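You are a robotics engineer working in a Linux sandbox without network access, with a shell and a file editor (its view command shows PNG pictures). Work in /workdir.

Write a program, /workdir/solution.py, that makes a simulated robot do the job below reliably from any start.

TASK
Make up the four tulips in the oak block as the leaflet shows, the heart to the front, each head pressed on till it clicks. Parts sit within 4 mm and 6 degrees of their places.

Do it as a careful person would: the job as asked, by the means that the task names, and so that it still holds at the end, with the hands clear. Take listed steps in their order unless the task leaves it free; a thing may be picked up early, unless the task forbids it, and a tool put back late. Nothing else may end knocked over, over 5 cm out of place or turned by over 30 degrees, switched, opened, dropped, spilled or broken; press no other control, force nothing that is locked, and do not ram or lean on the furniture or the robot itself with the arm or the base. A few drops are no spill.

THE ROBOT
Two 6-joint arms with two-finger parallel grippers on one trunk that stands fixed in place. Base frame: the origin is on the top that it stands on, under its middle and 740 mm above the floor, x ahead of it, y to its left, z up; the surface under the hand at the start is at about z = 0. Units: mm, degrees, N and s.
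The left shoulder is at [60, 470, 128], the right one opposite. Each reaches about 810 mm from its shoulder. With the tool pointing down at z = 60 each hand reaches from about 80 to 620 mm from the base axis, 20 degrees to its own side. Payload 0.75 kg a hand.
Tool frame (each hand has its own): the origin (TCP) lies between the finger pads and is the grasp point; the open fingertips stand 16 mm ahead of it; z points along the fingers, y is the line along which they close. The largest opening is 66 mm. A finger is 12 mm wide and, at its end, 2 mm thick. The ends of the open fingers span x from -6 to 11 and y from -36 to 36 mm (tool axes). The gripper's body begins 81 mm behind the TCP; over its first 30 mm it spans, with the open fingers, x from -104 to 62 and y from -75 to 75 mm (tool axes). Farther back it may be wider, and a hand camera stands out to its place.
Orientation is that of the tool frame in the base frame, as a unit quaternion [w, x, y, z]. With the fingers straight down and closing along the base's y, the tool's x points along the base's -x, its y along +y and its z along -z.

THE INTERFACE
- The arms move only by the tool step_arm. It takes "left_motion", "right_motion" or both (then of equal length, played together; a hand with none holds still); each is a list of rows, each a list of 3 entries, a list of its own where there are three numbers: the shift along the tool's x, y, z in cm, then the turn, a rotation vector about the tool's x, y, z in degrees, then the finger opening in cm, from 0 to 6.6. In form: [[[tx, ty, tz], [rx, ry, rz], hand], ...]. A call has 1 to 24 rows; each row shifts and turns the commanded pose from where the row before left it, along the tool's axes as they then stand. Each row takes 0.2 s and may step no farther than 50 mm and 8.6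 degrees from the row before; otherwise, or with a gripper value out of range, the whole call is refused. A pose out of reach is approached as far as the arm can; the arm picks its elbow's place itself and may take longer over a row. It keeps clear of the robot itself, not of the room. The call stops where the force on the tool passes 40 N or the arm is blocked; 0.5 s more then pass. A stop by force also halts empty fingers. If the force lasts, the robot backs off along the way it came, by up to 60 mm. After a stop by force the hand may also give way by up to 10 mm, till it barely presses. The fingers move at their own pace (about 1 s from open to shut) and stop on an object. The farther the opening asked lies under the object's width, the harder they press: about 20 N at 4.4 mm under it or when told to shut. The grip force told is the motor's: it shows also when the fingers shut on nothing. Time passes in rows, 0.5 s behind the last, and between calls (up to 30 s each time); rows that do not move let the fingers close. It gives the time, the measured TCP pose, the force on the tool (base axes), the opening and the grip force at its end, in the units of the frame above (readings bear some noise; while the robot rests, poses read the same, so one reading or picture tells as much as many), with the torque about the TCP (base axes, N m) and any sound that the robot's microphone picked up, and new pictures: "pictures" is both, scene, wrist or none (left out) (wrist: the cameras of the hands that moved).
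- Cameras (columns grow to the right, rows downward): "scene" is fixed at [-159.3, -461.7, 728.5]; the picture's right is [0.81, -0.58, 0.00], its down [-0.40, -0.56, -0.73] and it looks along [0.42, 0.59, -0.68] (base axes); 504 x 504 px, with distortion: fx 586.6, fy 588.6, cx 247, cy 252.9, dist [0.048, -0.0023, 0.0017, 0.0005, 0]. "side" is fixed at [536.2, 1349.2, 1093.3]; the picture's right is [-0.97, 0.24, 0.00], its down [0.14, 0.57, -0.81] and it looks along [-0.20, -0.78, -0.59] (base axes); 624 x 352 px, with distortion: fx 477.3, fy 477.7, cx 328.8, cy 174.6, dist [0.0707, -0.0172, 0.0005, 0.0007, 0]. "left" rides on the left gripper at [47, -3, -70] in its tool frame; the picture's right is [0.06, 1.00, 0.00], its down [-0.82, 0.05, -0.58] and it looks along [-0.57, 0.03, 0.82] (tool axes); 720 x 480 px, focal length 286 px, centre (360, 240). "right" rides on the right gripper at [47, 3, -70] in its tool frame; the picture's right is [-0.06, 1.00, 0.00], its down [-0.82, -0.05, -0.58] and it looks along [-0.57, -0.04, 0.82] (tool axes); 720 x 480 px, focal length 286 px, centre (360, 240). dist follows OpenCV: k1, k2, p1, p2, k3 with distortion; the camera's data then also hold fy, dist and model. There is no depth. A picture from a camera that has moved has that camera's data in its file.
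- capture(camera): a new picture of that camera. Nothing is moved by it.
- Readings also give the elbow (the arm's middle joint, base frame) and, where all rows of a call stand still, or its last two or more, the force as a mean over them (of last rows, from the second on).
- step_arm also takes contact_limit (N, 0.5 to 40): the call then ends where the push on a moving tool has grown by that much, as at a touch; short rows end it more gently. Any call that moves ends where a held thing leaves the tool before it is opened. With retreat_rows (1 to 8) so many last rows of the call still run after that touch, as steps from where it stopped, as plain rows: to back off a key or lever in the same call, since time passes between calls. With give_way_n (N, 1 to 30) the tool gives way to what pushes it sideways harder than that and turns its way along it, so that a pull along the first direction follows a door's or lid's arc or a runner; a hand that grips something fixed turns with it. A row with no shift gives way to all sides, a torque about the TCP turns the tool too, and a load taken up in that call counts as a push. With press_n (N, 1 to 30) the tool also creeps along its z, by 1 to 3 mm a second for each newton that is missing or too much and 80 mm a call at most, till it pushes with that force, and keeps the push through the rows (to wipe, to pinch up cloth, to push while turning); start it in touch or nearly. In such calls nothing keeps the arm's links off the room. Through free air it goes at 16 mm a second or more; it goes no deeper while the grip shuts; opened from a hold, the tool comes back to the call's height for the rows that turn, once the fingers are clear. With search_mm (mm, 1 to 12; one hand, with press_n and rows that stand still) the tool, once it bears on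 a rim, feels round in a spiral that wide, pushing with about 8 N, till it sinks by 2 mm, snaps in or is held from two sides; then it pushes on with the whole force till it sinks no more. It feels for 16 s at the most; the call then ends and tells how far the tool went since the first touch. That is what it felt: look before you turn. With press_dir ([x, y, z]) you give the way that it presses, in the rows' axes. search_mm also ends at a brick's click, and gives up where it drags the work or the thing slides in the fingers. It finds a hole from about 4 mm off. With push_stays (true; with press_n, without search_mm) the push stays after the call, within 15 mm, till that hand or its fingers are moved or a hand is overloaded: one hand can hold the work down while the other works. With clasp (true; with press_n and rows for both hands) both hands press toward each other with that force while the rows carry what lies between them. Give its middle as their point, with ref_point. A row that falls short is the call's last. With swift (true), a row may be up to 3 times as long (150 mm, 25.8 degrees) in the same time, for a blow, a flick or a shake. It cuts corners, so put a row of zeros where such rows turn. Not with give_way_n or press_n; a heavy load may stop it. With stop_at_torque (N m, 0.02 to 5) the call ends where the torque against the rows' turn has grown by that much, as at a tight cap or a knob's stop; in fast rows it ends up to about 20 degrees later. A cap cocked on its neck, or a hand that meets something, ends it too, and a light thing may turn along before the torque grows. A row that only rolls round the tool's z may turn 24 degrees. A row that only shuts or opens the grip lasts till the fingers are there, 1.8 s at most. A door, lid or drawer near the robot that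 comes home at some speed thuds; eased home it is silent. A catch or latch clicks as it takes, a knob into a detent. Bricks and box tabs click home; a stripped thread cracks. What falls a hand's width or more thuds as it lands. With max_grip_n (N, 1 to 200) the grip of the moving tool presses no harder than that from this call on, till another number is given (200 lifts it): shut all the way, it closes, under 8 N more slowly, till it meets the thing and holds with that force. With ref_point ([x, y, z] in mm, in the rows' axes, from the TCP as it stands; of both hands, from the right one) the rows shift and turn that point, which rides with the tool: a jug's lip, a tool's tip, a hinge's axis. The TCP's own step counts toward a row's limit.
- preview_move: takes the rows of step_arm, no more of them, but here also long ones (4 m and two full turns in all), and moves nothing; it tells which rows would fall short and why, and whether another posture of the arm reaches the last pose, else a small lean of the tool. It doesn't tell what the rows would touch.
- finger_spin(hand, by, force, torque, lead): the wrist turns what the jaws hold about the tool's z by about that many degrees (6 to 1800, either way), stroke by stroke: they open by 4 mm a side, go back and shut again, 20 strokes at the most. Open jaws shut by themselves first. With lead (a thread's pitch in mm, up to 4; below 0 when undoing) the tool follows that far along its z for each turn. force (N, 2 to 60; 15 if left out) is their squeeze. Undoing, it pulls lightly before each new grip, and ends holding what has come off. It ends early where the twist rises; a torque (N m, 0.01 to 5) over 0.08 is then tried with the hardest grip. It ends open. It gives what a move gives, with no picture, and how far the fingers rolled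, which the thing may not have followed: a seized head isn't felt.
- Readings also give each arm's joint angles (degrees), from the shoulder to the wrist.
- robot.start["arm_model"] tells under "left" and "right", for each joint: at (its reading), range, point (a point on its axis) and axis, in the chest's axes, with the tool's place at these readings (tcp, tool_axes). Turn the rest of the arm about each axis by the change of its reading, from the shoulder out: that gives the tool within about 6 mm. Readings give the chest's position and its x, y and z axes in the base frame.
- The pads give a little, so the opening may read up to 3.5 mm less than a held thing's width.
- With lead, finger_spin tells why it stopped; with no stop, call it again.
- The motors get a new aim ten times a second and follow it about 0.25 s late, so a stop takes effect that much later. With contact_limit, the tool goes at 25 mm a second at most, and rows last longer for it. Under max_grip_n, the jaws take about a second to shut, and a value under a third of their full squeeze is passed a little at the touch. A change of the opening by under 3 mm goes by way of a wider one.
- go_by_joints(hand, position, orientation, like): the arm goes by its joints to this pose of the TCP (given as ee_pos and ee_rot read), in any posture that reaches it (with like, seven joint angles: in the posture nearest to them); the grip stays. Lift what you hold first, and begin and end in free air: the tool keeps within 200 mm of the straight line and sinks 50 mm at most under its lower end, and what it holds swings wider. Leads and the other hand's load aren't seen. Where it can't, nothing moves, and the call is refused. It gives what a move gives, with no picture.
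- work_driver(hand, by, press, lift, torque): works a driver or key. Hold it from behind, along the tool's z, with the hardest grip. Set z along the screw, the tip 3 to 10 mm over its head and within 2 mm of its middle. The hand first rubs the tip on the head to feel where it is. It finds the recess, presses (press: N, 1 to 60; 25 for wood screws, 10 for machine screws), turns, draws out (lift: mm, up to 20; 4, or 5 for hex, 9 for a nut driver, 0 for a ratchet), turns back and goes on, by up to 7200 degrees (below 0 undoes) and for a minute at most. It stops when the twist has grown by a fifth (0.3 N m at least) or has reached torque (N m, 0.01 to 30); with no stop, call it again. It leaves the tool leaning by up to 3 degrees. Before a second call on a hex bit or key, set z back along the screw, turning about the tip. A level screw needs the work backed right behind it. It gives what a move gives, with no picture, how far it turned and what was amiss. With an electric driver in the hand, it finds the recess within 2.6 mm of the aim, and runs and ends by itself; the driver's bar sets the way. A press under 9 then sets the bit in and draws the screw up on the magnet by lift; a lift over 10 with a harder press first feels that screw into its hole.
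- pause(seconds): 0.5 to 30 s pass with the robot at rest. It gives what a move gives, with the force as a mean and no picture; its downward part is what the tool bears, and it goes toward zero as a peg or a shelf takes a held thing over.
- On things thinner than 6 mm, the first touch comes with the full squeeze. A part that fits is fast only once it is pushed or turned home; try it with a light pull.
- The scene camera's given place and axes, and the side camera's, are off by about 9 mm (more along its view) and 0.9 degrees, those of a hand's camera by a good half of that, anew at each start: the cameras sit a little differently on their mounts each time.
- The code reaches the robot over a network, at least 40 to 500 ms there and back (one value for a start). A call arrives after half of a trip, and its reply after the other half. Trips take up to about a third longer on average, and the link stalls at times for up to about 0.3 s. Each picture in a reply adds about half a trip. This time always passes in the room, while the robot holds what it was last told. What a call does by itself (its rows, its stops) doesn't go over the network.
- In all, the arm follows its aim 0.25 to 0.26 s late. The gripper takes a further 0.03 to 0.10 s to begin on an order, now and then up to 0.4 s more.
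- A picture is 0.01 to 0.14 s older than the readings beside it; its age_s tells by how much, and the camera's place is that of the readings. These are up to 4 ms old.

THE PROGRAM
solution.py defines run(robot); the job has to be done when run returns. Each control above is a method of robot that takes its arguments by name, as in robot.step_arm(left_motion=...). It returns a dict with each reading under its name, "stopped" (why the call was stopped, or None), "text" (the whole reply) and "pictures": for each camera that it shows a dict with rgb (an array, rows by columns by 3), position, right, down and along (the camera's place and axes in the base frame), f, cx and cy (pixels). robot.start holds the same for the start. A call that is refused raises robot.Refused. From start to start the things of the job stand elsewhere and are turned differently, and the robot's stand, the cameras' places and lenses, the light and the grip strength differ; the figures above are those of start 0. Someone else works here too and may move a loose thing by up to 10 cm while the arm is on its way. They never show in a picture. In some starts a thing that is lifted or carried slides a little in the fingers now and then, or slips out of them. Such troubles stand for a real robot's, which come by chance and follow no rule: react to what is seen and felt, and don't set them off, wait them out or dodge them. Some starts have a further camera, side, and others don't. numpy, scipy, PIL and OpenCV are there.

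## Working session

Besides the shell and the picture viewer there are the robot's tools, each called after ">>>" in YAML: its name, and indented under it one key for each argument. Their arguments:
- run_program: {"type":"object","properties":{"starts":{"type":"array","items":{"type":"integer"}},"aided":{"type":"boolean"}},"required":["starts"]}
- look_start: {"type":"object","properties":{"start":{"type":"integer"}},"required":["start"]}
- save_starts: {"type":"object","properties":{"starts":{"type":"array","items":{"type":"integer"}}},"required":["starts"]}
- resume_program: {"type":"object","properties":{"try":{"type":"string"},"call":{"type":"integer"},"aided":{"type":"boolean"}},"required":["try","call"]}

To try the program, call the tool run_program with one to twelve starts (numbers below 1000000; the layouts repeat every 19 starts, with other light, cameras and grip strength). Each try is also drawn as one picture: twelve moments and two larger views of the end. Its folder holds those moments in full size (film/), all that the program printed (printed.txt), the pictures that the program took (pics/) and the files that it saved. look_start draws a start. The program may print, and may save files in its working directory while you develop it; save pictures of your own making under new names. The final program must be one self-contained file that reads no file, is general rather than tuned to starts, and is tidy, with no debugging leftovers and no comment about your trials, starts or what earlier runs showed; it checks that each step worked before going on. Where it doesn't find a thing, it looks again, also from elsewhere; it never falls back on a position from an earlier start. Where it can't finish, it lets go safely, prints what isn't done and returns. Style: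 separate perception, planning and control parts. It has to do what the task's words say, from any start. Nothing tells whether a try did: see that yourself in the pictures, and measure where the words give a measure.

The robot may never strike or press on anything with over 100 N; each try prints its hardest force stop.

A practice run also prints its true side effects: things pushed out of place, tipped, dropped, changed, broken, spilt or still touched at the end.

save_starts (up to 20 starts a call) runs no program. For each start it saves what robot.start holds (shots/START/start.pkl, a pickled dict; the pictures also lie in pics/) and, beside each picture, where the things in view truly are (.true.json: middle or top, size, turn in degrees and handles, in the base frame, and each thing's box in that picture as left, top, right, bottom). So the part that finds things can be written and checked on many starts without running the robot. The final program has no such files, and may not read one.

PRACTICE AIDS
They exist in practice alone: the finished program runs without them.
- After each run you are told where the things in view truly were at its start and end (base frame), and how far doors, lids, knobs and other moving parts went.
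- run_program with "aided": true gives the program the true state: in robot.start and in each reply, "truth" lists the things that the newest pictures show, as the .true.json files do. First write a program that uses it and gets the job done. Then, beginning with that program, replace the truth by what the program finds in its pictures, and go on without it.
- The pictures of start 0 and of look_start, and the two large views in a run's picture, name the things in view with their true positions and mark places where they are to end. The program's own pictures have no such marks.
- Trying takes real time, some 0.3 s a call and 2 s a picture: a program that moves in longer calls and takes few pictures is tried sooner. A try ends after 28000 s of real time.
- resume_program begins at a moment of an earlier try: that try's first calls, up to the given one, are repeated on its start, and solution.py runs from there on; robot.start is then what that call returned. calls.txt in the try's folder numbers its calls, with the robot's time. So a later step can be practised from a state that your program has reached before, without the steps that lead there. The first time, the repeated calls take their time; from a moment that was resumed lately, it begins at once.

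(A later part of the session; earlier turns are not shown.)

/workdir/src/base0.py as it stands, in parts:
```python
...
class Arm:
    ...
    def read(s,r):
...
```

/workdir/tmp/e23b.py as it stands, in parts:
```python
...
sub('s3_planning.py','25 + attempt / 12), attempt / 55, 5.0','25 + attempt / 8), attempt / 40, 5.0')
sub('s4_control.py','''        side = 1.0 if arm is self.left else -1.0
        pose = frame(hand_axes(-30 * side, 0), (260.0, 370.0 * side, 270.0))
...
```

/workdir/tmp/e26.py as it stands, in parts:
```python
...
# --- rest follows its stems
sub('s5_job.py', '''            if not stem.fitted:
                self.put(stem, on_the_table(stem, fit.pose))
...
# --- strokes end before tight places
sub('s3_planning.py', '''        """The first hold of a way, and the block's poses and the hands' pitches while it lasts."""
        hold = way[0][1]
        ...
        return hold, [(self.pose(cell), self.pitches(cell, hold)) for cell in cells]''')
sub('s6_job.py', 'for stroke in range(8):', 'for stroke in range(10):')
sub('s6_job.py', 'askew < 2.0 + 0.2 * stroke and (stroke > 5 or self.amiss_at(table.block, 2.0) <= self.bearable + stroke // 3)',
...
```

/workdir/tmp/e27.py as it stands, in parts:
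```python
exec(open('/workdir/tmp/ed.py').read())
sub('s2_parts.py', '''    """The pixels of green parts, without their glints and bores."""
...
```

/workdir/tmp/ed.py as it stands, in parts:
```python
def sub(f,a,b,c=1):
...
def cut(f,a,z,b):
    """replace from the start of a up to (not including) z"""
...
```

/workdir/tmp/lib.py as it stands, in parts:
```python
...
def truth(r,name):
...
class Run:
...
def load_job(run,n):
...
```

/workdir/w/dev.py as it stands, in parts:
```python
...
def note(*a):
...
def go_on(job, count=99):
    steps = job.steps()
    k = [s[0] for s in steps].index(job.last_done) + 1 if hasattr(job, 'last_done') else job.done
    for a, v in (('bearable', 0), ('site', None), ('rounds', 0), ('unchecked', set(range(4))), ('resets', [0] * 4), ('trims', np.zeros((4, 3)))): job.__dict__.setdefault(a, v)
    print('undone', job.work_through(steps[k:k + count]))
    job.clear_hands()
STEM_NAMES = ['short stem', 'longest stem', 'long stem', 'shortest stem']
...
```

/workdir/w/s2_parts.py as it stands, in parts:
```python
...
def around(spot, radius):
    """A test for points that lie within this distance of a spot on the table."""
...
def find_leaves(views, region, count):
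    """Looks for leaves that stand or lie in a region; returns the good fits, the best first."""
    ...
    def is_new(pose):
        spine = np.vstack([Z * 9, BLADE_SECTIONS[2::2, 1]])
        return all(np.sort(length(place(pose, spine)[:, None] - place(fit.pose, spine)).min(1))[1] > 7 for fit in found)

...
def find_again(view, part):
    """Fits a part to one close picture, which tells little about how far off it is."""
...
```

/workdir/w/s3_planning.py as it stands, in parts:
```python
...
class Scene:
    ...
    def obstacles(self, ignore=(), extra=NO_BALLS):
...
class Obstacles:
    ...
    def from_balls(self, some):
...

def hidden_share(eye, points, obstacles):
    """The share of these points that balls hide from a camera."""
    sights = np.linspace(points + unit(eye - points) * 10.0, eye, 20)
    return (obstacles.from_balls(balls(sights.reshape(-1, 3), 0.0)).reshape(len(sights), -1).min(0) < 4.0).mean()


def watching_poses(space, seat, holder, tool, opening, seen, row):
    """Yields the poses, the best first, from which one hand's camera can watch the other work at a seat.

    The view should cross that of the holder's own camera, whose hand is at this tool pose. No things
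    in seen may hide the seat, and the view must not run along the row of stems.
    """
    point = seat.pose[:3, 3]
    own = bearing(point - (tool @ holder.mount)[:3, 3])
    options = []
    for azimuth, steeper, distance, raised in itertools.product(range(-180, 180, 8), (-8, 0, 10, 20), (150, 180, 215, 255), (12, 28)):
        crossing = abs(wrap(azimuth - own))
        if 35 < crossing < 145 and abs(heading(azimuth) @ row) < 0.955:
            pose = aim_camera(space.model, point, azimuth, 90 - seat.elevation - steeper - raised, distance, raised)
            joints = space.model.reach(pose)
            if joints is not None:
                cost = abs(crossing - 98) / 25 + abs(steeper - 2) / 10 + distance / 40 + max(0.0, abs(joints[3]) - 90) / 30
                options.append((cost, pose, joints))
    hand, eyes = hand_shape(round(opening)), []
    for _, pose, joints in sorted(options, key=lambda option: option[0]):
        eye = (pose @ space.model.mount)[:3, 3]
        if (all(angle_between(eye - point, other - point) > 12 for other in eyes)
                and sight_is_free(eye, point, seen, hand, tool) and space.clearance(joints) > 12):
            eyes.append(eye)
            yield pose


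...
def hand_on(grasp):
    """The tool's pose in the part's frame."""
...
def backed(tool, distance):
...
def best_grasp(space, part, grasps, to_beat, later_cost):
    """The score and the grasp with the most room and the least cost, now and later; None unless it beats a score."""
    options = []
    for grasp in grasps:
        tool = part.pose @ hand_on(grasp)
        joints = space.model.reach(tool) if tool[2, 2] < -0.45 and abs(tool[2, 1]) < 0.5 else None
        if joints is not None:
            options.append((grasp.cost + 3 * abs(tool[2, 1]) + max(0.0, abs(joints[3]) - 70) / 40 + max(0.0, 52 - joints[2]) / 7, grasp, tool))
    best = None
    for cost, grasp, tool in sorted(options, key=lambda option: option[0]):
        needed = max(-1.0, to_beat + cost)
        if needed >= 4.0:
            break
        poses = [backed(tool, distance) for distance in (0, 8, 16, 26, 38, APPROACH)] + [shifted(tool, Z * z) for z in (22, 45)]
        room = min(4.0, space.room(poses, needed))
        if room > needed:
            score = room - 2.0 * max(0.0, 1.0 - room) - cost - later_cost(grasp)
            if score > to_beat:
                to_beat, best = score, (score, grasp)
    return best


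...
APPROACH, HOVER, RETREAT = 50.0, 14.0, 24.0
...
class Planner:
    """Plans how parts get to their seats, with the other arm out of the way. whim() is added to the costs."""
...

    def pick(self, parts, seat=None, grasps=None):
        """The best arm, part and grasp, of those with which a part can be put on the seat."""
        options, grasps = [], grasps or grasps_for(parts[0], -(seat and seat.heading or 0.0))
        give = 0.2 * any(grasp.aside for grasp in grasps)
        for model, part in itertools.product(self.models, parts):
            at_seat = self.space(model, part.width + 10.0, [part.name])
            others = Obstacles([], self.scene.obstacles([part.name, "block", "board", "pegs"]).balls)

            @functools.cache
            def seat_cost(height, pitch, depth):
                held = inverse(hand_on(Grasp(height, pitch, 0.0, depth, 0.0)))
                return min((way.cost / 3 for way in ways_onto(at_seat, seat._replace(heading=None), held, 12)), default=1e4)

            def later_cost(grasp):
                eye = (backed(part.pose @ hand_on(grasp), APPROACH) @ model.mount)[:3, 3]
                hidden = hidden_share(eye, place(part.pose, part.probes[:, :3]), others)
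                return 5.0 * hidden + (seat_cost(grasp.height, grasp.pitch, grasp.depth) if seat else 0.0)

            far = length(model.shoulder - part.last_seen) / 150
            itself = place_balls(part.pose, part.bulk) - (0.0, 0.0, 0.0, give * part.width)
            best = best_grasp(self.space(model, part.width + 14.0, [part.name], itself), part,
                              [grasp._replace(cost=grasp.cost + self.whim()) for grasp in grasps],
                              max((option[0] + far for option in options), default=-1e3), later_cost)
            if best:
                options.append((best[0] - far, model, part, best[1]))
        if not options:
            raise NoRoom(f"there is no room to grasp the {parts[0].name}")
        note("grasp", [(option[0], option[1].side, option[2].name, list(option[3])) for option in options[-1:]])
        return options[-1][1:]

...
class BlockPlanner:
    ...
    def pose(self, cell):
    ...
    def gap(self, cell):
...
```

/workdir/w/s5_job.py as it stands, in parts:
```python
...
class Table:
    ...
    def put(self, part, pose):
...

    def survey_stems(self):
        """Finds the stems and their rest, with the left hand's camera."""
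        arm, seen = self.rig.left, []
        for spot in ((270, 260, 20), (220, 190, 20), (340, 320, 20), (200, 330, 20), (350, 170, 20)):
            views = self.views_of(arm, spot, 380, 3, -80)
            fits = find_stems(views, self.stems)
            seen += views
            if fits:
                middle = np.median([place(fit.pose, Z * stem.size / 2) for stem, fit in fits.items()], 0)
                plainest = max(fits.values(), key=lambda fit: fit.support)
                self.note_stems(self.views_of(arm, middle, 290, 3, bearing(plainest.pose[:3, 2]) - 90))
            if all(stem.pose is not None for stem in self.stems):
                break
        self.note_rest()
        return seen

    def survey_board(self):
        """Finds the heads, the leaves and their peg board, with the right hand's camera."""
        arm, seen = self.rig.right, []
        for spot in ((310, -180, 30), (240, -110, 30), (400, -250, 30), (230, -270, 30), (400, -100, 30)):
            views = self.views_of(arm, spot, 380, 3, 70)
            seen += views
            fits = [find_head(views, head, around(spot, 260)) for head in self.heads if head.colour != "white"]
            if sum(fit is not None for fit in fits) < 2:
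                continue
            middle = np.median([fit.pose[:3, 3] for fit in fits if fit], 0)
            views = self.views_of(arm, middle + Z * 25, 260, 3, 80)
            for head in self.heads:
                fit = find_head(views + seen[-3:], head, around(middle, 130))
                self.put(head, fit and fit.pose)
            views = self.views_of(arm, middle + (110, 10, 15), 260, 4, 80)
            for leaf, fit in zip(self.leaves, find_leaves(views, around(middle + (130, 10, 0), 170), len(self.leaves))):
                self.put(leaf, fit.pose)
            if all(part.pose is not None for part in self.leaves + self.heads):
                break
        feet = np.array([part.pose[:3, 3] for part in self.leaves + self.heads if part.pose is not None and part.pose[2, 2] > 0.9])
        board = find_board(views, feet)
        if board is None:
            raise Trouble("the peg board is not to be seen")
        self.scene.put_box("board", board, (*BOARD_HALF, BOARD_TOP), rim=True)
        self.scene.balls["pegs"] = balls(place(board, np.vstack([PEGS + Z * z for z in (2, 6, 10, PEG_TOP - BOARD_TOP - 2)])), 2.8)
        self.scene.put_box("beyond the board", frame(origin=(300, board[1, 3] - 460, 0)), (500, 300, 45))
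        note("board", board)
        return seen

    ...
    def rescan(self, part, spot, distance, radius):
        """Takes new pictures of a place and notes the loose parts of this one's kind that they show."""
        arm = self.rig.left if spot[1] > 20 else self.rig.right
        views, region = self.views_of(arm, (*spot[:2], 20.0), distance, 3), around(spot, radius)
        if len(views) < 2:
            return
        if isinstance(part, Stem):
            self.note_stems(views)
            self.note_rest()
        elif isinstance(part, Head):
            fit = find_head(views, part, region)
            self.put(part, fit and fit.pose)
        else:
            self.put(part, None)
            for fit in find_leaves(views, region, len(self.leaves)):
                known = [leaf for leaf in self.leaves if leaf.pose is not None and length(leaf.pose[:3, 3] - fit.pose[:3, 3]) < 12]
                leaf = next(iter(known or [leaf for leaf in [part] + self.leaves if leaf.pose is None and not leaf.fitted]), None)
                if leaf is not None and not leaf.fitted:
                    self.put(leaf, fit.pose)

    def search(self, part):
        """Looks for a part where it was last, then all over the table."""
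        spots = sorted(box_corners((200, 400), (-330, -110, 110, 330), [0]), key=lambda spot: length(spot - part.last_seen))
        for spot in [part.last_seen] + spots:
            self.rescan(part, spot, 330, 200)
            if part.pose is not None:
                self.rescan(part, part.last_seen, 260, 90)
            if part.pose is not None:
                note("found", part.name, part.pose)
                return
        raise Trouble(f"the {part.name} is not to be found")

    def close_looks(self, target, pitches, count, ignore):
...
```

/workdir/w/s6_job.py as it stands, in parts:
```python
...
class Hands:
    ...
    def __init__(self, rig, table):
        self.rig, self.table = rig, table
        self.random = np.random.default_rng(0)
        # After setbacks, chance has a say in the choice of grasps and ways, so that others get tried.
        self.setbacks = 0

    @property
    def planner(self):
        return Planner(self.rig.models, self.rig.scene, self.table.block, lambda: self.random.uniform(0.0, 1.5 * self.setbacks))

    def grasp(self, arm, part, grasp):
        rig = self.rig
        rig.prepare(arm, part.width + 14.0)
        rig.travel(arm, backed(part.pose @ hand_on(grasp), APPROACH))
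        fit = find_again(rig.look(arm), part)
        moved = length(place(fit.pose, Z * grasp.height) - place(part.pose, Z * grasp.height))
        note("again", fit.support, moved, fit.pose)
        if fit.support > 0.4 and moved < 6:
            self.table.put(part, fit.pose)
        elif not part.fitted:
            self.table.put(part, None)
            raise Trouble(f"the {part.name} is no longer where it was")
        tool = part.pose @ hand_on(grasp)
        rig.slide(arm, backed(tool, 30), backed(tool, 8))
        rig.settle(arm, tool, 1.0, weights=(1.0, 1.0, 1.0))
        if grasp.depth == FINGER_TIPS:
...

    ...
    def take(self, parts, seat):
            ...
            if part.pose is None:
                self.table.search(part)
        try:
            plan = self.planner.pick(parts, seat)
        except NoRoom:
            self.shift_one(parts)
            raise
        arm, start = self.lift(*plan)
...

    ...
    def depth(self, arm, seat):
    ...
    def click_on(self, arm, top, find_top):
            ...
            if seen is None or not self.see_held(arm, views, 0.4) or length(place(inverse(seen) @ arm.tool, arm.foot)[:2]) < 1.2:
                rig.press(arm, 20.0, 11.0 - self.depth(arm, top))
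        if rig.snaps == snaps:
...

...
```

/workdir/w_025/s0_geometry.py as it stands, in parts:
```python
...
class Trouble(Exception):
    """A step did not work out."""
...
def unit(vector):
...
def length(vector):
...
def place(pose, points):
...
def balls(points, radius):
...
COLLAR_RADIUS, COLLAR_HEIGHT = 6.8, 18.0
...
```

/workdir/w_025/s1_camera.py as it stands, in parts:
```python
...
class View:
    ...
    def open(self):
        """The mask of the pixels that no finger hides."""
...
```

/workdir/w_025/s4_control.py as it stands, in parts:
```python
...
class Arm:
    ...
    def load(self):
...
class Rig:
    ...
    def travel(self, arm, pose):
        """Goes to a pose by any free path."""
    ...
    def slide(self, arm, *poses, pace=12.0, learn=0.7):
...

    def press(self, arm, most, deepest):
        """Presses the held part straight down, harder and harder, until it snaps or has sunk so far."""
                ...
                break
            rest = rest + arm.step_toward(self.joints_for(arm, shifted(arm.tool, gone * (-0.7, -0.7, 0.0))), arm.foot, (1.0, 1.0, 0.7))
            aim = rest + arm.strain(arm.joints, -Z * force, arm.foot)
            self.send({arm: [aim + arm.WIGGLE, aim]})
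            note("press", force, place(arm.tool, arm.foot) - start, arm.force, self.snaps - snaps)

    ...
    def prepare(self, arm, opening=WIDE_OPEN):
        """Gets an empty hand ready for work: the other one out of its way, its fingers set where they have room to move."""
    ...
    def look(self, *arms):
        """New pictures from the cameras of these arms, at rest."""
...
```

```bash
cd /workdir && awk '$1>=1365 && $1<=1574' runs/026_start18/notes.txt | grep -vE "settle|follow" | cut -c1-150 | head -120
```

```text
1365 t4473 CHECKPOINT the white head
1365 t4473 grasp [[1.14, right, red head, [29, 42, -150.00, 2, 0.00, 0.00]]]
1372 t4497 again 0.69 0.92 T[216.6 -98.1  10.9] z[-0.04 -0.01  1.  ] x[0.99 0.09 0.04]
1376 t4505 gripped 32.70 [-0.09  0.14  0.87]
1378 t4511 way 0.00 30.00 9.00 [ 62.24  25.75  72.79 -28.74  47.92  45.29]
1383 t4532 watch -36.00 57.00 [ 68.53  -5.73 125.54 -74.97  27.84  92.27]
1385 t4535 held 0.81 [-0.65  0.69 -0.43] [ 0.22  2.21 -0.28]
1385 t4535 off [-6.39  3.47 16.13] 2.69 T[401.9  16.8 148.3] z[ 0.04 -0.02  1.  ] x[ 1.    0.   -0.04]
1390 t4545 held 0.83 [-0.02 -0.35  0.61] [ 0.22  0.39 -0.24]
1390 t4545 off [ 0.89 -1.02 10.1 ] 0.24 T[401.6  16.7 147.8] z[ 0.03 -0.01  1.  ] x[ 1.    0.   -0.03]
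1394 t4553 held 0.83 [ 0.01  0.24 -0.1 ] [ 0.03  0.22 -0.04]
1394 t4553 off [-0.62  0.26  3.74] 2.09 T[401.7  17.  148. ] z[0.06 0.   1.  ] x[ 1.    0.   -0.06]
1396 t4556 held 0.82 [-0.02  0.08 -0.08] [-0.01  0.13 -0.01]
1396 t4556 off [0.43 0.38 4.27] 1.52 T[401.6  16.9 147.5] z[ 0.05 -0.    1.  ] x[ 1.    0.   -0.05]
1397 t4559 lower 0.00 [-0.02 -0.71  0.09] [-1.4 -2.2 -2. ]
1398 t4561 lower 1.50 [ 0.23 -0.07 -0.21] [-1.7 -3.9 -1.8]
1399 t4563 lower 3.00 [-0.05  1.16 -0.42] [-0.3  0.1  0.4]
1400 t4564 in touch False
1401 t4565 press 2.50 [ 0.3  -0.56 -0.27] [3.8 9.2 5.7] 0
1402 t4567 press 5.00 [-0.1  -0.8  -0.56] [0.8 0.6 4.9] 0
1403 t4568 press 7.50 [-0.25 -1.52 -0.85] [-0.8 -1.3  5.2] 0
1404 t4569 press 10.00 [-0.39 -1.34 -0.97] [ 4.6  8.1 13.4] 0
1405 t4570 press 12.50 [-0.66 -0.41 -0.91] [ 4.2  9.4 13.9] 0
1406 t4572 press 15.00 [-0.46 -0.87 -1.25] [-0.6  1.8 11.6] 0
1407 t4573 press 17.50 [-0.65 -1.92 -3.03] [ 1.5  5.7 12.9] 0
1408 t4574 press 20.00 [ -5.01  -3.36 -17.84] [-4.1 -4.5  7.8] 0
1414 t4586 held 0.45 [ 10.31   0.   -17.93] [-1.59  2.25  1.69]
1414 t4586 off [-18.63 -12.73  15.15] 3.45 T[402.1  19.5 148.2] z[0.03 0.01 1.  ] x[ 1.    0.   -0.03]
1419 t4598 unseen None
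1420 t4599 unseen None
1422 t4607 watch -60.00 47.00 [ 42.98 -15.08 122.62  25.96  29.28 -34.8 ]
1424 t4611 held 0.54 [12.86 -0.13 14.22] [-0.25 -0.36  0.3 ]
1424 t4611 off [-21.55  -7.15  -4.91] 6.71 T[401.5  18.9 148.9] z[-0.01 -0.01  1.  ] x[1.   0.   0.01]
1428 t4621 held 0.37 [ 0.87  0.35 -0.81] [-0.13 -0.1   0.23]
1428 t4621 off [-2.87 -4.86  9.85] 1.26 T[403.6  23.5 150. ] z[-0.01 -0.01  1.  ] x[1.   0.   0.01]
1433 t4632 unseen None
1434 t4634 unseen None
1435 t4635 unseen None
1437 t4644 watch -20.00 57.00 [ 79.16   4.19 113.52 -68.6   50.66 100.65]
1439 t4648 held 0.49 [-1.72 -0.28  1.84] [-0.82 -1.11  0.77]
1439 t4648 off [-21.06  -6.85  -3.67] 6.70 T[403.2  19.3 147.6] z[-0.03 -0.03  1.  ] x[1.   0.   0.03]
1442 t4656 held 0.35 [-0.93 -0.4   1.02] [-0.02 -0.03 -0.1 ]
1442 t4656 off [ 1.51  2.   10.3 ] 1.62 T[403.3  18.7 147.8] z[-0.02 -0.07  1.  ] x[1.   0.   0.02]
1446 t4666 held 0.36 [-0.21  0.03  0.23] [-0.17 -0.09  0.17]
1446 t4666 off [-0.29  0.67  9.97] 0.65 T[404.3  18.5 147.3] z[-0.02 -0.06  1.  ] x[1.   0.   0.02]
1450 t4675 held 0.41 [ 2.09  0.47 -1.53] [-0.18  0.33  0.26]
1450 t4675 off [-1.05 -0.78  4.06] 1.26 T[402.8  18.7 147.5] z[-0.03 -0.05  1.  ] x[1.   0.   0.03]
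1455 t4687 held 0.38 [ 1.25 -0.04 -1.98] [-0.02  0.19  0.01]
1455 t4687 off [-1.34 -1.65  4.19] 1.56 T[402.4  19.  148. ] z[-0.03 -0.05  1.  ] x[1.   0.   0.03]
1460 t4699 held 0.37 [ 1.4  -0.45 -1.39] [ 0.12  0.08 -0.28]
1460 t4699 off [-0.59 -1.67  3.9 ] 3.06 T[402.8  19.  147.6] z[-0.02 -0.04  1.  ] x[1.   0.   0.02]
1465 t4711 held 0.33 [ 0.1   0.3  -0.13] [0.06 0.03 0.01]
1465 t4711 unseen T[404.   18.4 147.8] z[-0.01 -0.07  1.  ] x[1.   0.   0.01]
1466 t4714 held 0.37 [ 0.23  0.93 -0.09] [-0.1  -0.16  0.37]
1466 t4714 off [-2.55  0.85  2.65] 1.74 T[404.7  18.7 148.4] z[-0.02 -0.07  1.  ] x[1.   0.   0.02]
1468 t4720 unseen None
1469 t4723 SETBACK press_head [3] the red head would not go on
1469 t4723 way 0.00 26.20 9.00 [ 62.43  28.9   66.82 -33.94  49.68  45.02]
1474 t4743 watch -36.00 57.00 [ 68.53  -5.73 125.54 -74.97  27.84  92.27]
1476 t4747 unseen None
1477 t4748 unseen None
1478 t4753 watch -44.00 47.00 [ 59.27  -7.89 117.54 -25.44  26.65  33.58]
1480 t4756 held 0.36 [ 1.7   0.3  -0.33] [-0.8   2.54  0.78]
1480 t4756 off [-8.45 -3.12 11.98] 3.80 T[403.4  22.7 150. ] z[0.06 0.07 1.  ] x[ 1.   -0.   -0.06]
1483 t4764 unseen None
1484 t4766 unseen None
1485 t4772 watch -60.00 47.00 [ 42.98 -15.08 122.62  25.96  29.28 -34.8 ]
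1487 t4775 held 0.44 [-2.08 -1.7   1.01] [ 0.62 -1.15 -1.23]
1487 t4775 off [-2.55 -0.47  5.  ] 2.46 T[402.2  18.8 148.6] z[ 0. -0.  1.] x[ 1.  0. -0.]
1490 t4783 unseen None
1491 t4784 unseen None
1492 t4787 SETBACK press_head [3] the red head would not go on
1492 t4787 way 0.00 68.15 9.00 [ 52.39  24.47  74.72  19.85  36.1  -32.11]
1497 t4808 watch -28.00 57.00 [ 70.41   3.25 115.41 -72.26  36.43  94.77]
1499 t4812 unseen None
1500 t4814 unseen None
1502 t4822 watch -44.00 47.00 [ 57.74  -1.36 112.04 -24.17  25.11  31.58]
1504 t4825 unseen None
1505 t4826 unseen None
1507 t4834 watch -12.00 65.00 [ 79.47  15.19 106.83 -78.25  58.77 113.67]
1509 t4837 unseen None
1510 t4839 unseen None
1511 t4841 SETBACK press_head [3] the red head would not go on
1511 t4841 put down red head T[228.4 118.    2.8] z[ 0.06 -0.73  0.68] x[0.39 0.64 0.66]
1535 t4928 found red head T[263.1  89.3  20.4] z[-0.41  0.9  -0.12] x[0.84 0.43 0.32]
1535 t4928 grasp [[-8.22, left, red head, [32, 70, 120.00, 6, 4.31, 0.00]]]
1539 t4940 again 0.83 1.53 T[262.8  87.6  20.9] z[-0.38  0.91 -0.13] x[0.85 0.41 0.33]
1542 t4947 gripped 32.60 [ 0.85  0.34 -0.11]
1544 t4952 way 0.00 -6.00 9.00 [ 71.04  24.92  89.   -79.89  59.92 106.72]
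1549 t4971 watch 108.00 73.00 [  27.94   30.61   80.07   77.13   75.07 -107.49]
1551 t4975 held 0.68 [-0.21 -0.66 -0.82] [-0.06 -0.25  0.08]
1551 t4975 off [-4.3  4.9 14.5] 1.65 T[401.8  19.  148.4] z[0.02 0.01 1.  ] x[ 1.    0.   -0.02]
1554 t4980 held 0.65 [ 0.22 -0.17 -0.7 ] [-0.07 -0.76  0.16]
1554 t4980 off [-0.39  0.48  9.85] 1.39 T[401.7  19.1 148.4] z[0.03 0.01 1.  ] x[ 1.    0.   -0.03]
1559 t4990 held 0.64 [-0.11  0.06 -0.4 ] [ 0.02 -0.39 -0.04]
1559 t4990 off [ 0.09 -0.01  2.89] 0.71 T[401.5  19.2 148.4] z[0.02 0.   1.  ] x[ 1.    0.   -0.02]
1560 t4992 lower 0.00 [0.26 0.02 1.05] [-0.3  2.5 -1.7]
1561 t4994 lower 1.50 [ 0.52  0.05 -0.78] [-0.8  3.  -1.8]
1562 t4996 lower 3.00 [ 0.65 -0.5  -1.27] [0.6 1.6 0.4]
1563 t4998 in touch False
1564 t4999 press 2.50 [-0.15 -0.22 -0.26] [ 0.6 -5.2  1.5] 0
1565 t5000 press 5.00 [-0.99  0.64 -1.8 ] [-1.9  4.9  2.1] 0
1566 t5002 press 7.50 [-1.22  0.22 -2.18] [-0.9  3.9  4.6] 0
1567 t5003 press 10.00 [-1.29 -0.11 -3.35] [-1.5  2.   5. ] 0
1568 t5004 press 12.50 [-0.97 -0.07 -5.42] [-0.3 -1.7  6.9] 1
1568 t5004 seated 6.62 1
1569 t5005 upright [  2.37  -2.28 129.89]
1574 t5016 CHECKPOINT the red head
1574 t5016 grasp [[0.22, right, yellow head, [29, 42, -180.00, 2, 0.00, 0.00]]]
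```

```bash
cd /workdir/tmp && cat > pr.py <<'EOF'
from lib import *
np.set_printoptions(legacy='1.25')
for d in sorted(glob.glob('/workdir/runs/0[12][0-9]*')):
    if not os.path.exists(d+'/log.pkl') or int(os.path.basename(d)[:3])<19: continue
    D=pickle.load(open(d+'/log.pkl','rb')); N=D['notes']; log={r['n']:r for r in D['log']}
    cur=None
    for i,n in enumerate(N):
        if n[1]=='grasp': nm=n[2][0][2]
        if n[1]=='lower' and n[2]==3.0 and 'head' in nm: cur=[os.path.basename(d),n[0],nm[:3],'low',n[3].round(1).tolist()]; ps=[]
        if cur and n[1]=='in touch': cur+=['see',n[2] if n[2] is False else n[2].round(1).tolist()]
        if cur and n[1]=='press': ps.append('%.1f'%-n[3][2]+('*' if n[5] else ''))
        if cur and n[1] in('seated','caught','off','unseen','SETBACK'):
            z=[truth(log[k],nm.split()[0]+' tulip head') for k in range(n[0]+8,n[0]+200) if k in log]; z=[t['centre'][2] for t in z if t]
            print(*cur,' '.join(ps),n[1],*(['%.1f'%n[2],'z',np.median(z)-{'pin':195,'whi':245,'yel':220,'red':170}[nm[:3]] if z else None] if n[1]=='seated' else [])); cur=None
EOF
python3 pr.py; python3 fin.py 026_start17 026_start18; grep -n "PIN_LENGTH" ../w/s0_geometry.py | head -2
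```

```text
020_start23 577 pin low [0.6, 1.2, 0.3]  seated -1.8 z 23.5
020_start23 595 pin low [-0.6, -0.3, -3.5] 1.9 2.7 3.1 4.4 4.8 seated 8.3 z 31.0
020_start28 568 pin low [0.0, 0.9, -1.0] 0.7 0.6 0.9 1.3 1.2 1.5 1.6 2.6 seated 3.5 z 0.0
020_start28 593 pin low [-0.9, 1.5, -0.5] -0.1 0.7 1.5 1.9 4.4 16.2 seated 16.9 z 0.0
020_start28 652 pin low [0.8, 0.6, -1.0] 0.5 0.7 2.1 4.9* seated 5.9 z 0.0
020_start28 719 whi low [0.8, 0.1, -1.1] 0.1 1.8 2.4 5.3* seated 6.5 z 0.0
020_start28 761 red low [0.8, -0.5, -2.2] 0.1 0.8 1.3 3.3 3.9* seated 6.1 z 0.0
020_start5 548 pin low [0.4, 0.1, -0.9] 0.2 1.8 1.9 3.2 6.2* seated 7.1 z 0.0
021_start2 817 pin low [-0.3, 0.7, -2.1] see False 0.4 1.8 1.8 4.4* seated 6.5 z 0.0
021_start2 853 whi low [0.3, 0.5, -1.2] see False 0.7 0.9 2.0 5.1* seated 6.3 z 1.0
021_start2 892 red low [0.6, -0.0, -1.8] see False 0.8 0.9 1.4 2.4 3.2* seated 4.9 z 1.0
021_start2 934 yel low [0.5, 1.4, -1.4] see False 0.5 1.4 2.6 3.5 6.2* seated 7.6 z 0.0
021_start7 777 pin low [0.8, 2.1, -1.7] see [-1.0, -4.4, -2.8]  unseen
021_start7 833 pin low [1.1, 0.2, -3.0] see False 0.6 0.5 2.1* seated 5.5 z 1.0
021_start7 868 whi low [0.1, 0.9, -1.3] see False 0.0 1.9 2.4 3.5* seated 4.7 z 2.0
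021_start7 909 red low [0.3, 0.3, -0.7] see False 0.0 0.0 0.2 2.1 3.7 7.4 9.0 9.0 caught
021_start7 923 red low [0.0, 0.1, -3.0] -0.0 0.4 1.0 1.4 4.8 6.5 7.2 8.3 seated 11.1 z 2.0
021_start7 996 yel low [0.1, 0.4, -1.7] see False 0.1 1.1 2.2 3.6 5.7* seated 7.2 z 0.0
022_start11 956 pin low [0.1, 0.9, -1.1] see False 1.1 3.3 4.0 5.4* seated 6.6 z 0.0
022_start11 994 whi low [0.2, 0.3, -0.9] see False 0.1 1.5 4.8 6.3* seated 7.1 z 0.0
022_start11 1039 red low [1.1, -0.1, 0.4] see [1.5, -0.5, 0.5]  off
022_start11 1054 red low [1.2, 1.1, -1.2] see [-5.3, -1.4, -4.1]  off
022_start11 1069 red low [-0.0, 0.9, -2.1] see False 0.1 1.2 2.3 2.4 4.4* seated 6.3 z 1.0
022_start11 1104 yel low [0.6, 0.9, -1.2] see [-3.2, -3.4, -3.4]  caught
022_start11 1113 yel low [0.6, -0.3, -1.0] 0.7 2.2 2.4 3.4 5.3* seated 6.2 z 1.0
022_start15 696 pin low [-0.1, -1.8, 0.3] see False 1.0 1.5 2.0 6.0* seated 5.7 z 1.0
022_start15 729 whi low [0.1, 0.5, -0.6] see False 1.2 1.8 4.2 4.6 5.9* seated 6.4 z 1.0
022_start15 763 red low [0.5, 1.0, -1.1] see False 0.8 2.6 3.6 4.2* seated 5.2 z 1.0
022_start15 802 yel low [0.8, 0.6, -1.6] see False 0.8 1.0 2.5 4.3* seated 5.8 z 1.0
022_start8 917 pin low [-0.2, 1.3, -0.0] see [1.6, 0.3, 0.1]  off
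022_start8 971 pin low [-0.8, 1.8, -0.3] see False 1.0 1.9 2.7 6.5* seated 7.0 z 1.0
022_start8 1013 whi low [-0.4, 0.5, -1.7] see False 0.9 2.2 2.7 3.2 5.9* seated 7.1 z 0.0
022_start8 1048 red low [0.7, 0.4, -0.1] see False 0.0 0.2 1.2 2.7 3.6 6.6* seated 6.8 z 0.0
022_start8 1095 yel low [0.6, -0.3, -2.4] see False 0.3 1.4 3.9* seated 6.3 z 1.0
026_start17 719 pin low [-0.7, 0.5, -2.7] see False 0.3 0.9 2.7* seated 5.7 z 1.0
026_start17 760 whi low [0.6, -0.7, -1.0] see False 0.2 0.5 0.7 2.4 3.7 5.0* seated 6.0 z 1.0
026_start17 825 red low [-0.0, -0.3, -2.7] see [0.1, 0.3, -1.5] 1.6 2.4 4.5 7.1 7.9 12.3 off
026_start17 853 red low [0.7, 1.1, -1.7] see False 0.3 1.1 1.4 2.6 5.0* seated 6.4 z 1.0
026_start17 903 yel low [1.2, -0.4, -1.4] see False 0.9 2.4 3.0 5.9* seated 7.3 z 0.0
026_start18 1271 pin low [-0.5, 0.4, -0.3] see False 0.2 0.4 2.4 2.7 3.6 6.3* seated 6.3 z 0.0
026_start18 1315 whi low [-0.8, -0.1, -2.9] see False 0.4 0.8 2.1 3.5 5.5 7.4 10.0 off
026_start18 1337 whi low [0.0, -0.1, -2.4] see [7.1, 11.3, -4.1]  off
026_start18 1353 whi low [-0.1, -0.7, -1.3] see False 0.2 0.5 1.2 2.0 2.1 5.2* seated 6.6 z 0.0
026_start18 1399 red low [-0.1, 1.2, -0.4] see False 0.3 0.6 0.8 1.0 0.9 1.3 3.0 17.8 off
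026_start18 1562 red low [0.7, -0.5, -1.3] see False 0.3 1.8 2.2 3.4 5.4* seated 6.6 z 0.0
026_start18 1617 yel low [-0.2, 0.5, -1.6] see [-3.0, -3.5, -2.9]  caught
026_start18 1626 yel low [0.1, -0.1, -0.9] 0.0 2.9 3.6 5.1* seated 5.9 z 2.0
block [383.0, 74.0, 22.0] -90.0 0
0 stem [0. 1. 0.] 0 head [0. 1. 1.] 0 leaf [14. -0. 85.] yawerr 2.0 tilt 4
1 stem [0. 2. 0.] 1 head [0. 4. 1.] 1 leaf [13. -2. 85.] yawerr 0.0 tilt 4
2 stem [-0.  0.  0.] 0 head [-0.  0.  0.] 1 leaf [14. -1. 85.] yawerr 0.0 tilt 5
3 stem [-1.  1.  0.] 1 head [-3.  2.  1.] 0 leaf [14.  3. 85.] yawerr 4.0 tilt 5
block [400.0, 100.0, 22.0] -91.0 0
0 stem [-0.  1.  0.] 0 head [-0.  1. -0.] 0 leaf [14.  0. 85.] yawerr 1.0 tilt 5
1 stem [ 0. -0.  0.] 0 head [-1. -0. -0.] 2 leaf [13. -0. 85.] yawerr -1.0 tilt 4
2 stem [-0.  1. -0.] 1 head [-0.  3.  2.] 2 leaf [13. -1. 85.] yawerr -1.0 tilt 3
3 stem [ 0.  0. -0.] 1 head [ 1.  1. -0.] 1 leaf [14.  0. 84.] yawerr 1.0 tilt 5
198:STEM_RADIUS, PIN_RADIUS, PIN_LENGTH = 3.0, 2.15, 6.0
224:        self.size, self.shoulder = size, size - PIN_LENGTH
```

```bash
cd /workdir; grep -c standing_guesses w/s2_parts.py; for s in 17 18; do echo == $s; awk '/CHECKPOINT the yellow head/{f=1} f' runs/026_start$s/notes.txt | grep -E " tulip |  true| leaf [0-9]|swing |upright|SETBACK" | sed -E 's/T\[.*//' | cut -c1-90 | paste -sd'|' | sed -E 's/\|([0-9]+ t[0-9]+) +true [0-9]/ TRUE/g; s/\|/\n/g' | awk '{printf "%s;  ", $0; if (NR%2==0) print ""}'; echo; done
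```

```text
2
== 17
925 t2524 leaf 0 6.89 0.76 27.36 -90.74 ;  925 t2524 swing 6.89 left 60.00 [[229.86, 236.76]];  
947 t2606 leaf 0 -1.70 0.78 36.04 -90.65 ;  954 t2626 leaf 1 -0.86 0.80 149.96 -90.90 ;  
962 t2648 leaf 2 0.43 0.79 -151.14 -90.72 ;  968 t2665 leaf 3 -0.62 0.75 -35.08 -90.69 ;  
975 t2685 tulip 0 [3.74 2.58] [0. 0.] TRUE [4. 3.] -2.00;  975 t2685 tulip 1 [-4.19  6.03] [0. 0.] TRUE [-3.  6.] 0.00;  
975 t2685 tulip 2 [2.19 0.13] [0. 0.] TRUE [3. 0.] 1.00;  975 t2685 tulip 3 [-1.26 -4.17] [0. 0.] TRUE [ 0. -4.] 0.00;  
983 t2703 upright [ -1.03  -3.41 129.95];  996 t2734 upright [  3.15   2.17 154.95];  
1008 t2764 upright [ -3.67   5.28 204.9 ];  1023 t2815 leaf 0 -2.07 0.80 36.39 -90.68 ;  
1030 t2834 leaf 1 -0.76 0.76 149.92 -90.83 ;  1036 t2851 leaf 3 4.42 0.72 -40.15 -90.73 ;  
1036 t2851 swing 4.42 right 65.00 [[27.35, 31.77]];  1059 t2920 leaf 3 -36.65 0.75 0.90 -90.75 ;  
1059 t2920 swing -36.65 right 54.00 [[113.40, 76.75]];  1078 t2977 leaf 3 -3.69 0.75 -32.01 -90.70 ;  
1083 t2992 tulip 0 [0.22 0.54] [0. 0.] TRUE [1. 0.] -2.00;  1083 t2992 tulip 1 [-2.65  3.32] [0. 0.] TRUE [-1.  3.] 0.00;  
1083 t2992 tulip 2 [0.12 0.32] [0. 0.] TRUE [1. 0.] 0.00;  1083 t2992 tulip 3 [0.41 2.5 ] [0. 0.] TRUE [1. 3.] -4.00;  
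1090 t3007 upright [ -2.32   2.91 204.97];  1105 t3042 leaf 1 -0.91 0.76 149.95 -90.96 ;  
1110 t3058 tulip 0 [0.4  0.81] [0. 0.] TRUE [1. 0.] -2.00;  1110 t3058 tulip 1 [ 0.49 -3.2 ] [ 0.79 -1.  ] TRUE [ 2. -3.] 0.00;  
1110 t3058 tulip 2 [-0.11 -0.05] [0. 0.] TRUE [0. 0.] 0.00;  1110 t3058 tulip 3 [0.48 2.71] [0. 0.] TRUE [2. 3.] -4.00;  
1119 t3080 upright [  0.43  -2.81 204.98];  1131 t3112 leaf 1 -0.48 0.78 149.68 -90.80 ;  
1136 t3127 tulip 0 [0.75 0.76] [0. 0.] TRUE [1. 0.] -2.00;  1136 t3127 tulip 1 [ 2.24 -0.29] [ 0.65 -0.04] TRUE [4. 0.] 0.00;  
1136 t3127 tulip 2 [-0.22 -0.18] [0. 0.] TRUE [0. 0.] 0.00;  1136 t3127 tulip 3 [0.59 2.66] [0. 0.] TRUE [2. 3.] -4.00;  

== 18
1652 t5220 leaf 0 -1.64 0.79 35.96 -90.68 ;  1660 t5248 leaf 1 6.34 0.75 142.85 -90.81 ;  
1660 t5248 swing 6.34 left 65.00 [[-14.65, -8.31]];  1679 t5301 leaf 1 -0.50 0.76 149.79 -90.71 ;  
1686 t5321 leaf 2 2.18 0.76 -153.05 -90.86 ;  1693 t5342 leaf 3 -9.23 0.74 -26.64 -90.87 ;  
1693 t5342 swing -9.23 right 65.00 [[40.86, 31.63]];  1720 t5425 leaf 3 -10.77 0.66 -24.48 -90.25 ;  
1720 t5425 swing -10.77 right 65.00 [[43.02, 32.25]];  1742 t5500 leaf 3 -6.33 0.68 -28.94 -90.27 ;  
1742 t5500 swing -6.33 right 65.00 [[38.56, 32.23]];  1763 t5569 leaf 3 0.73 0.61 -35.91 -90.18 ;  
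1768 t5586 tulip 0 [3.87 3.87] [0. 0.] TRUE [3.59 4.01] -2.00;  1768 t5586 tulip 1 [-5.61  2.3 ] [0. 0.] TRUE [-5.47  2.  ] 0.00;  
1768 t5586 tulip 2 [-4.73  3.77] [0. 0.] TRUE [-3.53  4.  ] 1.00;  1768 t5586 tulip 3 [ 0.76 -2.57] [0. 0.] TRUE [ 2.41 -4.01] 0.00;  
1775 t5605 upright [  0.62  -2.1  129.98];  1787 t5637 upright [  3.26   3.26 154.93];  
1799 t5669 upright [ -4.07   3.25 179.92];  1816 t5711 upright [ -4.91   2.02 204.93];  
1832 t5765 leaf 0 -1.32 0.78 35.53 -90.80 ;  1839 t5785 leaf 1 0.05 0.78 149.21 -90.73 ;  
1846 t5806 leaf 2 3.90 0.81 -154.70 -90.80 ;  1846 t5806 swing 3.90 left 65.00 [[2.80, 6.70]];  
1864 t5854 leaf 2 2.56 0.83 -153.44 -90.88 ;  1871 t5874 leaf 3 -0.95 0.77 -34.87 -90.82 ;  
1878 t5896 tulip 0 [-0.25 -1.78] [0. 0.] TRUE [ 0.59 -0.99] -1.00;  1878 t5896 tulip 1 [-0.59 -0.49] [0. 0.] TRUE [0.53 0.  ] 1.00;  
1878 t5896 tulip 2 [3.18 1.92] [0. 0.] TRUE [5.47 2.  ] 2.00;  1878 t5896 tulip 3 [ 0.02 -3.58] [0. 0.] TRUE [ 1.41 -4.01] -1.00;  
1885 t5913 upright [  0.02  -2.93 129.97];  1894 t5936 upright [  2.74   1.65 179.97];  
1910 t5980 leaf 2 3.40 0.79 -154.09 -90.69 ;  1910 t5980 swing 3.40 left 65.00 [[3.41, 6.81]];  
1926 t6025 leaf 2 6.42 0.80 -157.08 -90.67 ;  1926 t6025 swing 6.42 left 65.00 [[0.42, 6.83]];  
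1942 t6069 leaf 2 1.33 0.80 -151.98 -90.65 ;  1949 t6089 leaf 3 -1.21 0.77 -34.53 -90.74 ;  
1956 t6111 tulip 0 [-0.27 -0.92] [0. 0.] TRUE [0.59 0.01] -1.00;  1956 t6111 tulip 1 [-1.84  0.14] [0. 0.] TRUE [-0.47  1.  ] 1.00;  
1956 t6111 tulip 2 [-3.15 -0.89] [-0.95 -0.58] TRUE [-1.53 -0.  ] 1.00;  1956 t6111 tulip 3 [-0.72 -0.87] [-0.01  1.07] TRUE [ 1.41 -1.01] -1.00;  
1966 t6132 upright [ -2.71  -0.77 179.98];  1981 t6174 leaf 2 2.36 0.79 -153.13 -90.77 ;  
1988 t6194 tulip 0 [ 0.14 -0.79] [0. 0.] TRUE [0.59 0.01] -1.00;  1988 t6194 tulip 1 [-1.94  0.24] [0. 0.] TRUE [-0.47  1.  ] 1.00;  
1988 t6194 tulip 2 [ 1.79 -0.18] [-0.01 -0.31] TRUE [ 3.47 -0.  ] 1.00;  1988 t6194 tulip 3 [ 1.51 -0.37] [-0.01  1.07] TRUE [ 1.41 -1.01] -1.00;  
```

```bash
cd /workdir && sed -n '/^def head_aside/,/^def find_shoulder/p' w/s2_parts.py | head -50; cd tmp; python3 - <<'EOF'
from lib import *
for d in ('025_start11','026_start17','026_start18'):
    N=pickle.load(open(f'/workdir/runs/{d}/log.pkl','rb'))['notes']; E={k:[] for k in range(4)}
    for a,b in zip(N,N[1:]):
        if a[1]=='tulip' and b[1]=='  true': E[a[2]].append(np.array(b[3])-a[3])
    print(d,[(np.mean(E[k],0).round(1).tolist(),np.std(E[k],0).round(1).tolist()) for k in E],len(E[0]))
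EOF
```

```text
def head_aside(view, block, number, head):
    """A level direction across the view, and how far a fitted head's middle lies that way from over its hole; or None."""
    stem = Stem(STEM_LENGTHS[number])
    upright = frame(origin=place(block, HOLES[number]) + Z * (stem.shoulder - HOLE_DEPTH))
    middle = place(upright, Z * HEAD_MIDDLE)
    pivot, across = frame(turn_onto(Z, middle - view.eye), upright[:3, 3]), unit(np.cross(Z, middle - view.eye))
    fit = fit_part([view], head, upright, [0.1, 0.1, 2, 3, 3, 0.05], (12, 7, 4, 2), pivot)
    if fit.support < 0.7:
        # White petals may hardly show against what is behind them, but the green neck does.
        neck = np.vstack([stem.probes[-2:] - (0.0, 0.0, stem.shoulder, 0.0), balls([Z * 2.5] * 2, SOCKET_RADIUS - 1.0)])
        guess, _ = Silhouettes([view]).improve(upright, neck, [0.1, 0.1, 0.1, 4, 4, 0.01], pivot)
        guess[:3, :3] = turn_onto(Z, guess[:3, 3] - upright[:3, 3] + Z * stem.shoulder / 1.5)
        pivot = shifted(pivot, guess[:3, 3] - upright[:3, 3])
        fit = max(fit, fit_part([view], head, guess, [0.1, 0.1, 2, 1, 1, 0.05], (3, 2, 2), pivot, 0.4), key=lambda fit: fit.support)
    return (across, (place(fit.pose, Z * HEAD_MIDDLE) - middle) @ across) if fit.support > 0.3 else None


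def find_head_leans(views, block, heads):
    """How far the middle of each fitted head is from over its hole; None for those that are not seen from two sides."""
    fits = [refit_block([view], block) for view in views]
    leans = []
    for number, head in enumerate(heads):
        asides = [head_aside(view, fit.pose if fit.support > 0.15 else block, number, head) for view, fit in zip(views, fits)]
        asides = [aside for aside in asides if aside]
        crossed = any(40 < angle_between(a[0], b[0]) < 140 for a, b in itertools.combinations(asides, 2))
        leans.append(np.linalg.lstsq(*map(np.array, zip(*asides)), rcond=None)[0] if crossed else None)
    return leans


def find_threaded_leaf(views, hole, highest):
    """Fits the leaf that is on the stem in this hole, at whatever height and heading; or None."""
    leaf, silhouettes = Leaf(0), Silhouettes(views)
    grid = box_corners(np.arange(0.0, highest, 4.0), range(0, 360, 8), [0.0])
    guesses = np.array([hole @ flat_frame(0, 0, yaw, height) @ frame(turn(Y * 3)) for height, yaw, _ in grid])
    costs = silhouettes.costs(guesses, leaf.probes[6:]) + 0.3 * (grid[:, 0] > 0)
    tips = guesses[:, :3, 3] + 30 * guesses[:, :3, 0]
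    fits = []
    for guess in guesses[spread_out(tips, costs, 16.0, 3, 4.0)]:
        guess, _ = silhouettes.improve(guess, leaf.probes, [1.5, 1.5, 6, 1.5, 1.5, 1])
        fits.append(fit_part(views, leaf, guess, [2, 2, 8, 2, 2, 1.5], (8, 5, 3)))
    fit = fits and fit_closely(views, leaf, max(fits, key=lambda fit: fit.support).pose, [2, 2, 8, 2, 2, 1.5])
    return fit if fit and fit.support > 0.4 else None
025_start11 [([-1.5, -0.4], [0.5, 0.4]), ([-0.2, -0.3], [0.4, 0.4]), ([0.9, -0.0], [0.2, 0.3]), ([1.3, -0.9], [0.3, 0.4])] 14
026_start17 [([0.5, -0.4], [0.2, 0.5]), ([1.5, 0.0], [0.2, 0.2]), ([0.5, -0.1], [0.3, 0.2]), ([1.2, 0.3], [0.4, 0.1])] 4
026_start18 [([0.5, 0.7], [0.5, 0.3]), ([1.0, 0.5], [0.5, 0.5]), ([1.7, 0.3], [0.4, 0.3]), ([1.3, -0.7], [0.8, 0.5])] 4
```

```bash
cd /workdir && cat > tmp/e28.py <<'EOF'
exec(open('/workdir/tmp/ed.py').read())
# leaves: variants of a found one do not use up the search
sub('s2_parts.py', '''        return all(np.sort(length(place(pose, spine)[:, None] - place(fit.pose, spine)).min(1))[1] > 7 for fit in found)''',
'''        gaps = (length(place(pose, spine)[:, None] - place(fit.pose, spine)) for fit in found)
        return all(gap[0, 0] > 1.6 * COLLAR_RADIUS and np.sort(gap.min(1))[1] > 7 for gap in gaps)''')
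sub('s5_job.py', '''    def survey_stems(self):''', '''    def note_leaves(self, views, region, first):
        """Notes the leaves in a region; one that stands where none is known counts as the first, or as another missing one."""
        for fit in find_leaves(views, region, len(self.leaves)):
            known = [leaf for leaf in self.leaves if leaf.pose is not None and length(leaf.pose[:3, 3] - fit.pose[:3, 3]) < 12]
            leaf = next(iter(known or [leaf for leaf in [first] + self.leaves if leaf.pose is None and not leaf.fitted]), None)
            if leaf is not None and not leaf.fitted:
                self.put(leaf, fit.pose)

    def survey_stems(self):''')
cut('s5_job.py', '''            for leaf, fit in zip(self.leaves, find_leaves(''', '''            if all(part.pose is not None for part in self.leaves + self.heads)''',
'''            self.note_leaves(views, around(middle + (130, 10, 0), 170), self.leaves[0])
''')
cut('s5_job.py', '''            self.put(part, None)
            for fit in find_leaves(''', '''
    def search(self, part):''', '''            self.put(part, None)
            self.note_leaves(views, region, part)
''')
sub('s5_job.py', '''                note("found", part.name, part.pose)
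                return
        raise Trouble(f"the {part.name} is not to be found")
''', '''                note("found", part.name, part.pose)
                return
''')
sub('s6_job.py', '''                self.table.search(part)
        try:
            plan = self.planner.pick(parts, seat)''', '''                self.table.search(part)
        name, parts = parts[0].name, [part for part in parts if part.pose is not None]
        if not parts:
            raise Trouble(f"the {name} is not to be found")
        try:
            plan = self.planner.pick(parts, seat)''')
# a hidden part is no missing part
sub('s6_job.py', '''        self.setbacks = 0

''', '''        self.setbacks = 0
        # Places at which a part was not made out just before it was to be grasped.
        self.doubted = []

''')
cut('s6_job.py', '''    def grasp(self, arm, part, grasp):''', '''        tool = part.pose @ hand_on(grasp)
        rig.slide(arm, backed(tool, 30)''', '''    def see_again(self, arm, part, grasp):
        """Corrects a part's pose from just before it. One that others hide, or that a search has found there anew, may go unseen."""
        view, spot = self.rig.look(arm), place(part.pose, Z * grasp.height)
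        fit = find_again(view, part)
        moved, hidden = length(place(fit.pose, Z * grasp.height) - spot), self.planner.hidden_share(part, view.eye)
        note("again", fit.support, moved, fit.pose, hidden)
        if fit.support > 0.4 and moved < (6.0 if hidden < 0.4 else 3.0):
            self.table.put(part, fit.pose)
        elif not part.fitted and hidden < 0.4 and all(length(spot - other) > 4.0 for other in self.doubted):
            self.doubted.append(spot)
            self.table.put(part, None)
            raise Trouble(f"the {part.name} is no longer where it was")

    def grasp(self, arm, part, grasp):
        rig = self.rig
        rig.prepare(arm, part.width + 14.0)
        rig.travel(arm, backed(part.pose @ hand_on(grasp), APPROACH))
        self.see_again(arm, part, grasp)
''')
cut('s3_planning.py', '''def hidden_share(eye, points, obstacles):''', '''def watching_poses(''', '')
sub('s3_planning.py', '''    def pick(self, parts, seat=None, grasps=None):''', '''    def hidden_share(self, part, eye):
        """The share of a part that other parts hide from a camera."""
        points = place(part.pose, part.probes[:, :3])
        sights = np.linspace(points + unit(eye - points) * 10.0, eye, 20)
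        gaps = self.scene.obstacles([part.name, "block", "board", "pegs"]).from_balls(balls(sights.reshape(-1, 3), 0.0))
        return (gaps.reshape(len(sights), -1).min(0) < 4.0).mean()

    def pick(self, parts, seat=None, grasps=None):''')
sub('s3_planning.py', '''            others = Obstacles([], self.scene.obstacles([part.name, "block", "board", "pegs"]).balls)
''', '')
sub('s3_planning.py', '''                hidden = hidden_share(eye, place(part.pose, part.probes[:, :3]), others)
                return 5.0 * hidden + (''', '''                return 5.0 * self.hidden_share(part, eye) + (''')
# pressing
cut('s4_control.py', '''    def press(self, arm, most, deepest):''', '''            rest = rest + arm.step_toward''', '''    def press(self, arm, most, deepest, least=-1e3):
        """Presses the held part straight down, harder and harder, until a step after it snaps or until it has sunk so far.

        It gives up on a part that has not sunk by the least under a firm push.
        """
        before, rest, start, snapped = self.snaps, arm.aim, place(arm.tool, arm.foot), False
        for force in np.arange(2.5, most + 0.1, 2.5):
            gone = place(arm.tool, arm.foot) - start
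            if snapped or -gone[2] > deepest or force > 13.0 and -gone[2] < least:
                break
            snapped = self.snaps > before
''')
sub('s4_control.py', 'self.snaps - snaps)', 'self.snaps - before)')
sub('s6_job.py', 'rig.press(arm, 20.0, 11.0 - self.depth(arm, top))', 'rig.press(arm, 20.0, 11.0 - self.depth(arm, top), 1.5)')
sub('dev.py', "job.__dict__.setdefault(a, v)\n", "job.__dict__.setdefault(a, v)\n    job.hands.__dict__.setdefault('doubted', [])\n")
EOF
python3 tmp/e28.py && ./build.sh && cd tmp && python3 fl3.py 026_start18 026_start10 022_start8 021_start7; python3 - <<'EOF'
from lib import *
for d,ck,n in (('026_start14',293,297),('026_start10',375,402),('026_start10',375,380),('026_start10',271,276)):
    job=load_job(d,ck); R=Run(d); v=R.view(n); nt=[x for x in R.notes if x[0]==n and x[1]=='again'][0]
    leaf=min((l for l in job.table.leaves if l.pose is not None),key=lambda l:length(l.pose[:3,3]-nt[4][:3,3]))
    print(d,n,leaf.name,Planner(job.rig.models,job.rig.scene,job.table.block).hidden_share(leaf,v.eye))
EOF
```

```text
026_start18 0.83/3 0.75/3 0.63/2 (4s) | 0.85/3 0.75/3 0.63/2 (4s) | 0.80/1 0.69/2 0.66/3 (4s) | 0.61/43 0.57/20 0.55/10 0.55/4 (3s)
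026_start10 0.91/3 0.89/3 0.85/2 0.74/2 (3s) | 0.84/5 0.83/6 0.82/13 0.64/12 (2s)
022_start8 0.89/6 0.87/4 0.85/5 0.74/5 (2s) | 0.88/9 0.81/7 (4s)
021_start7 0.98/5 0.98/5 0.98/6 0.97/5 (2s) | 0.97/4 0.93/4 0.89/7 0.86/9 (3s)
026_start14 297 leaf 4 0.7
026_start10 402 leaf 3 1.0
026_start10 380 leaf 3 0.7
026_start10 276 leaf 2 0.0
```

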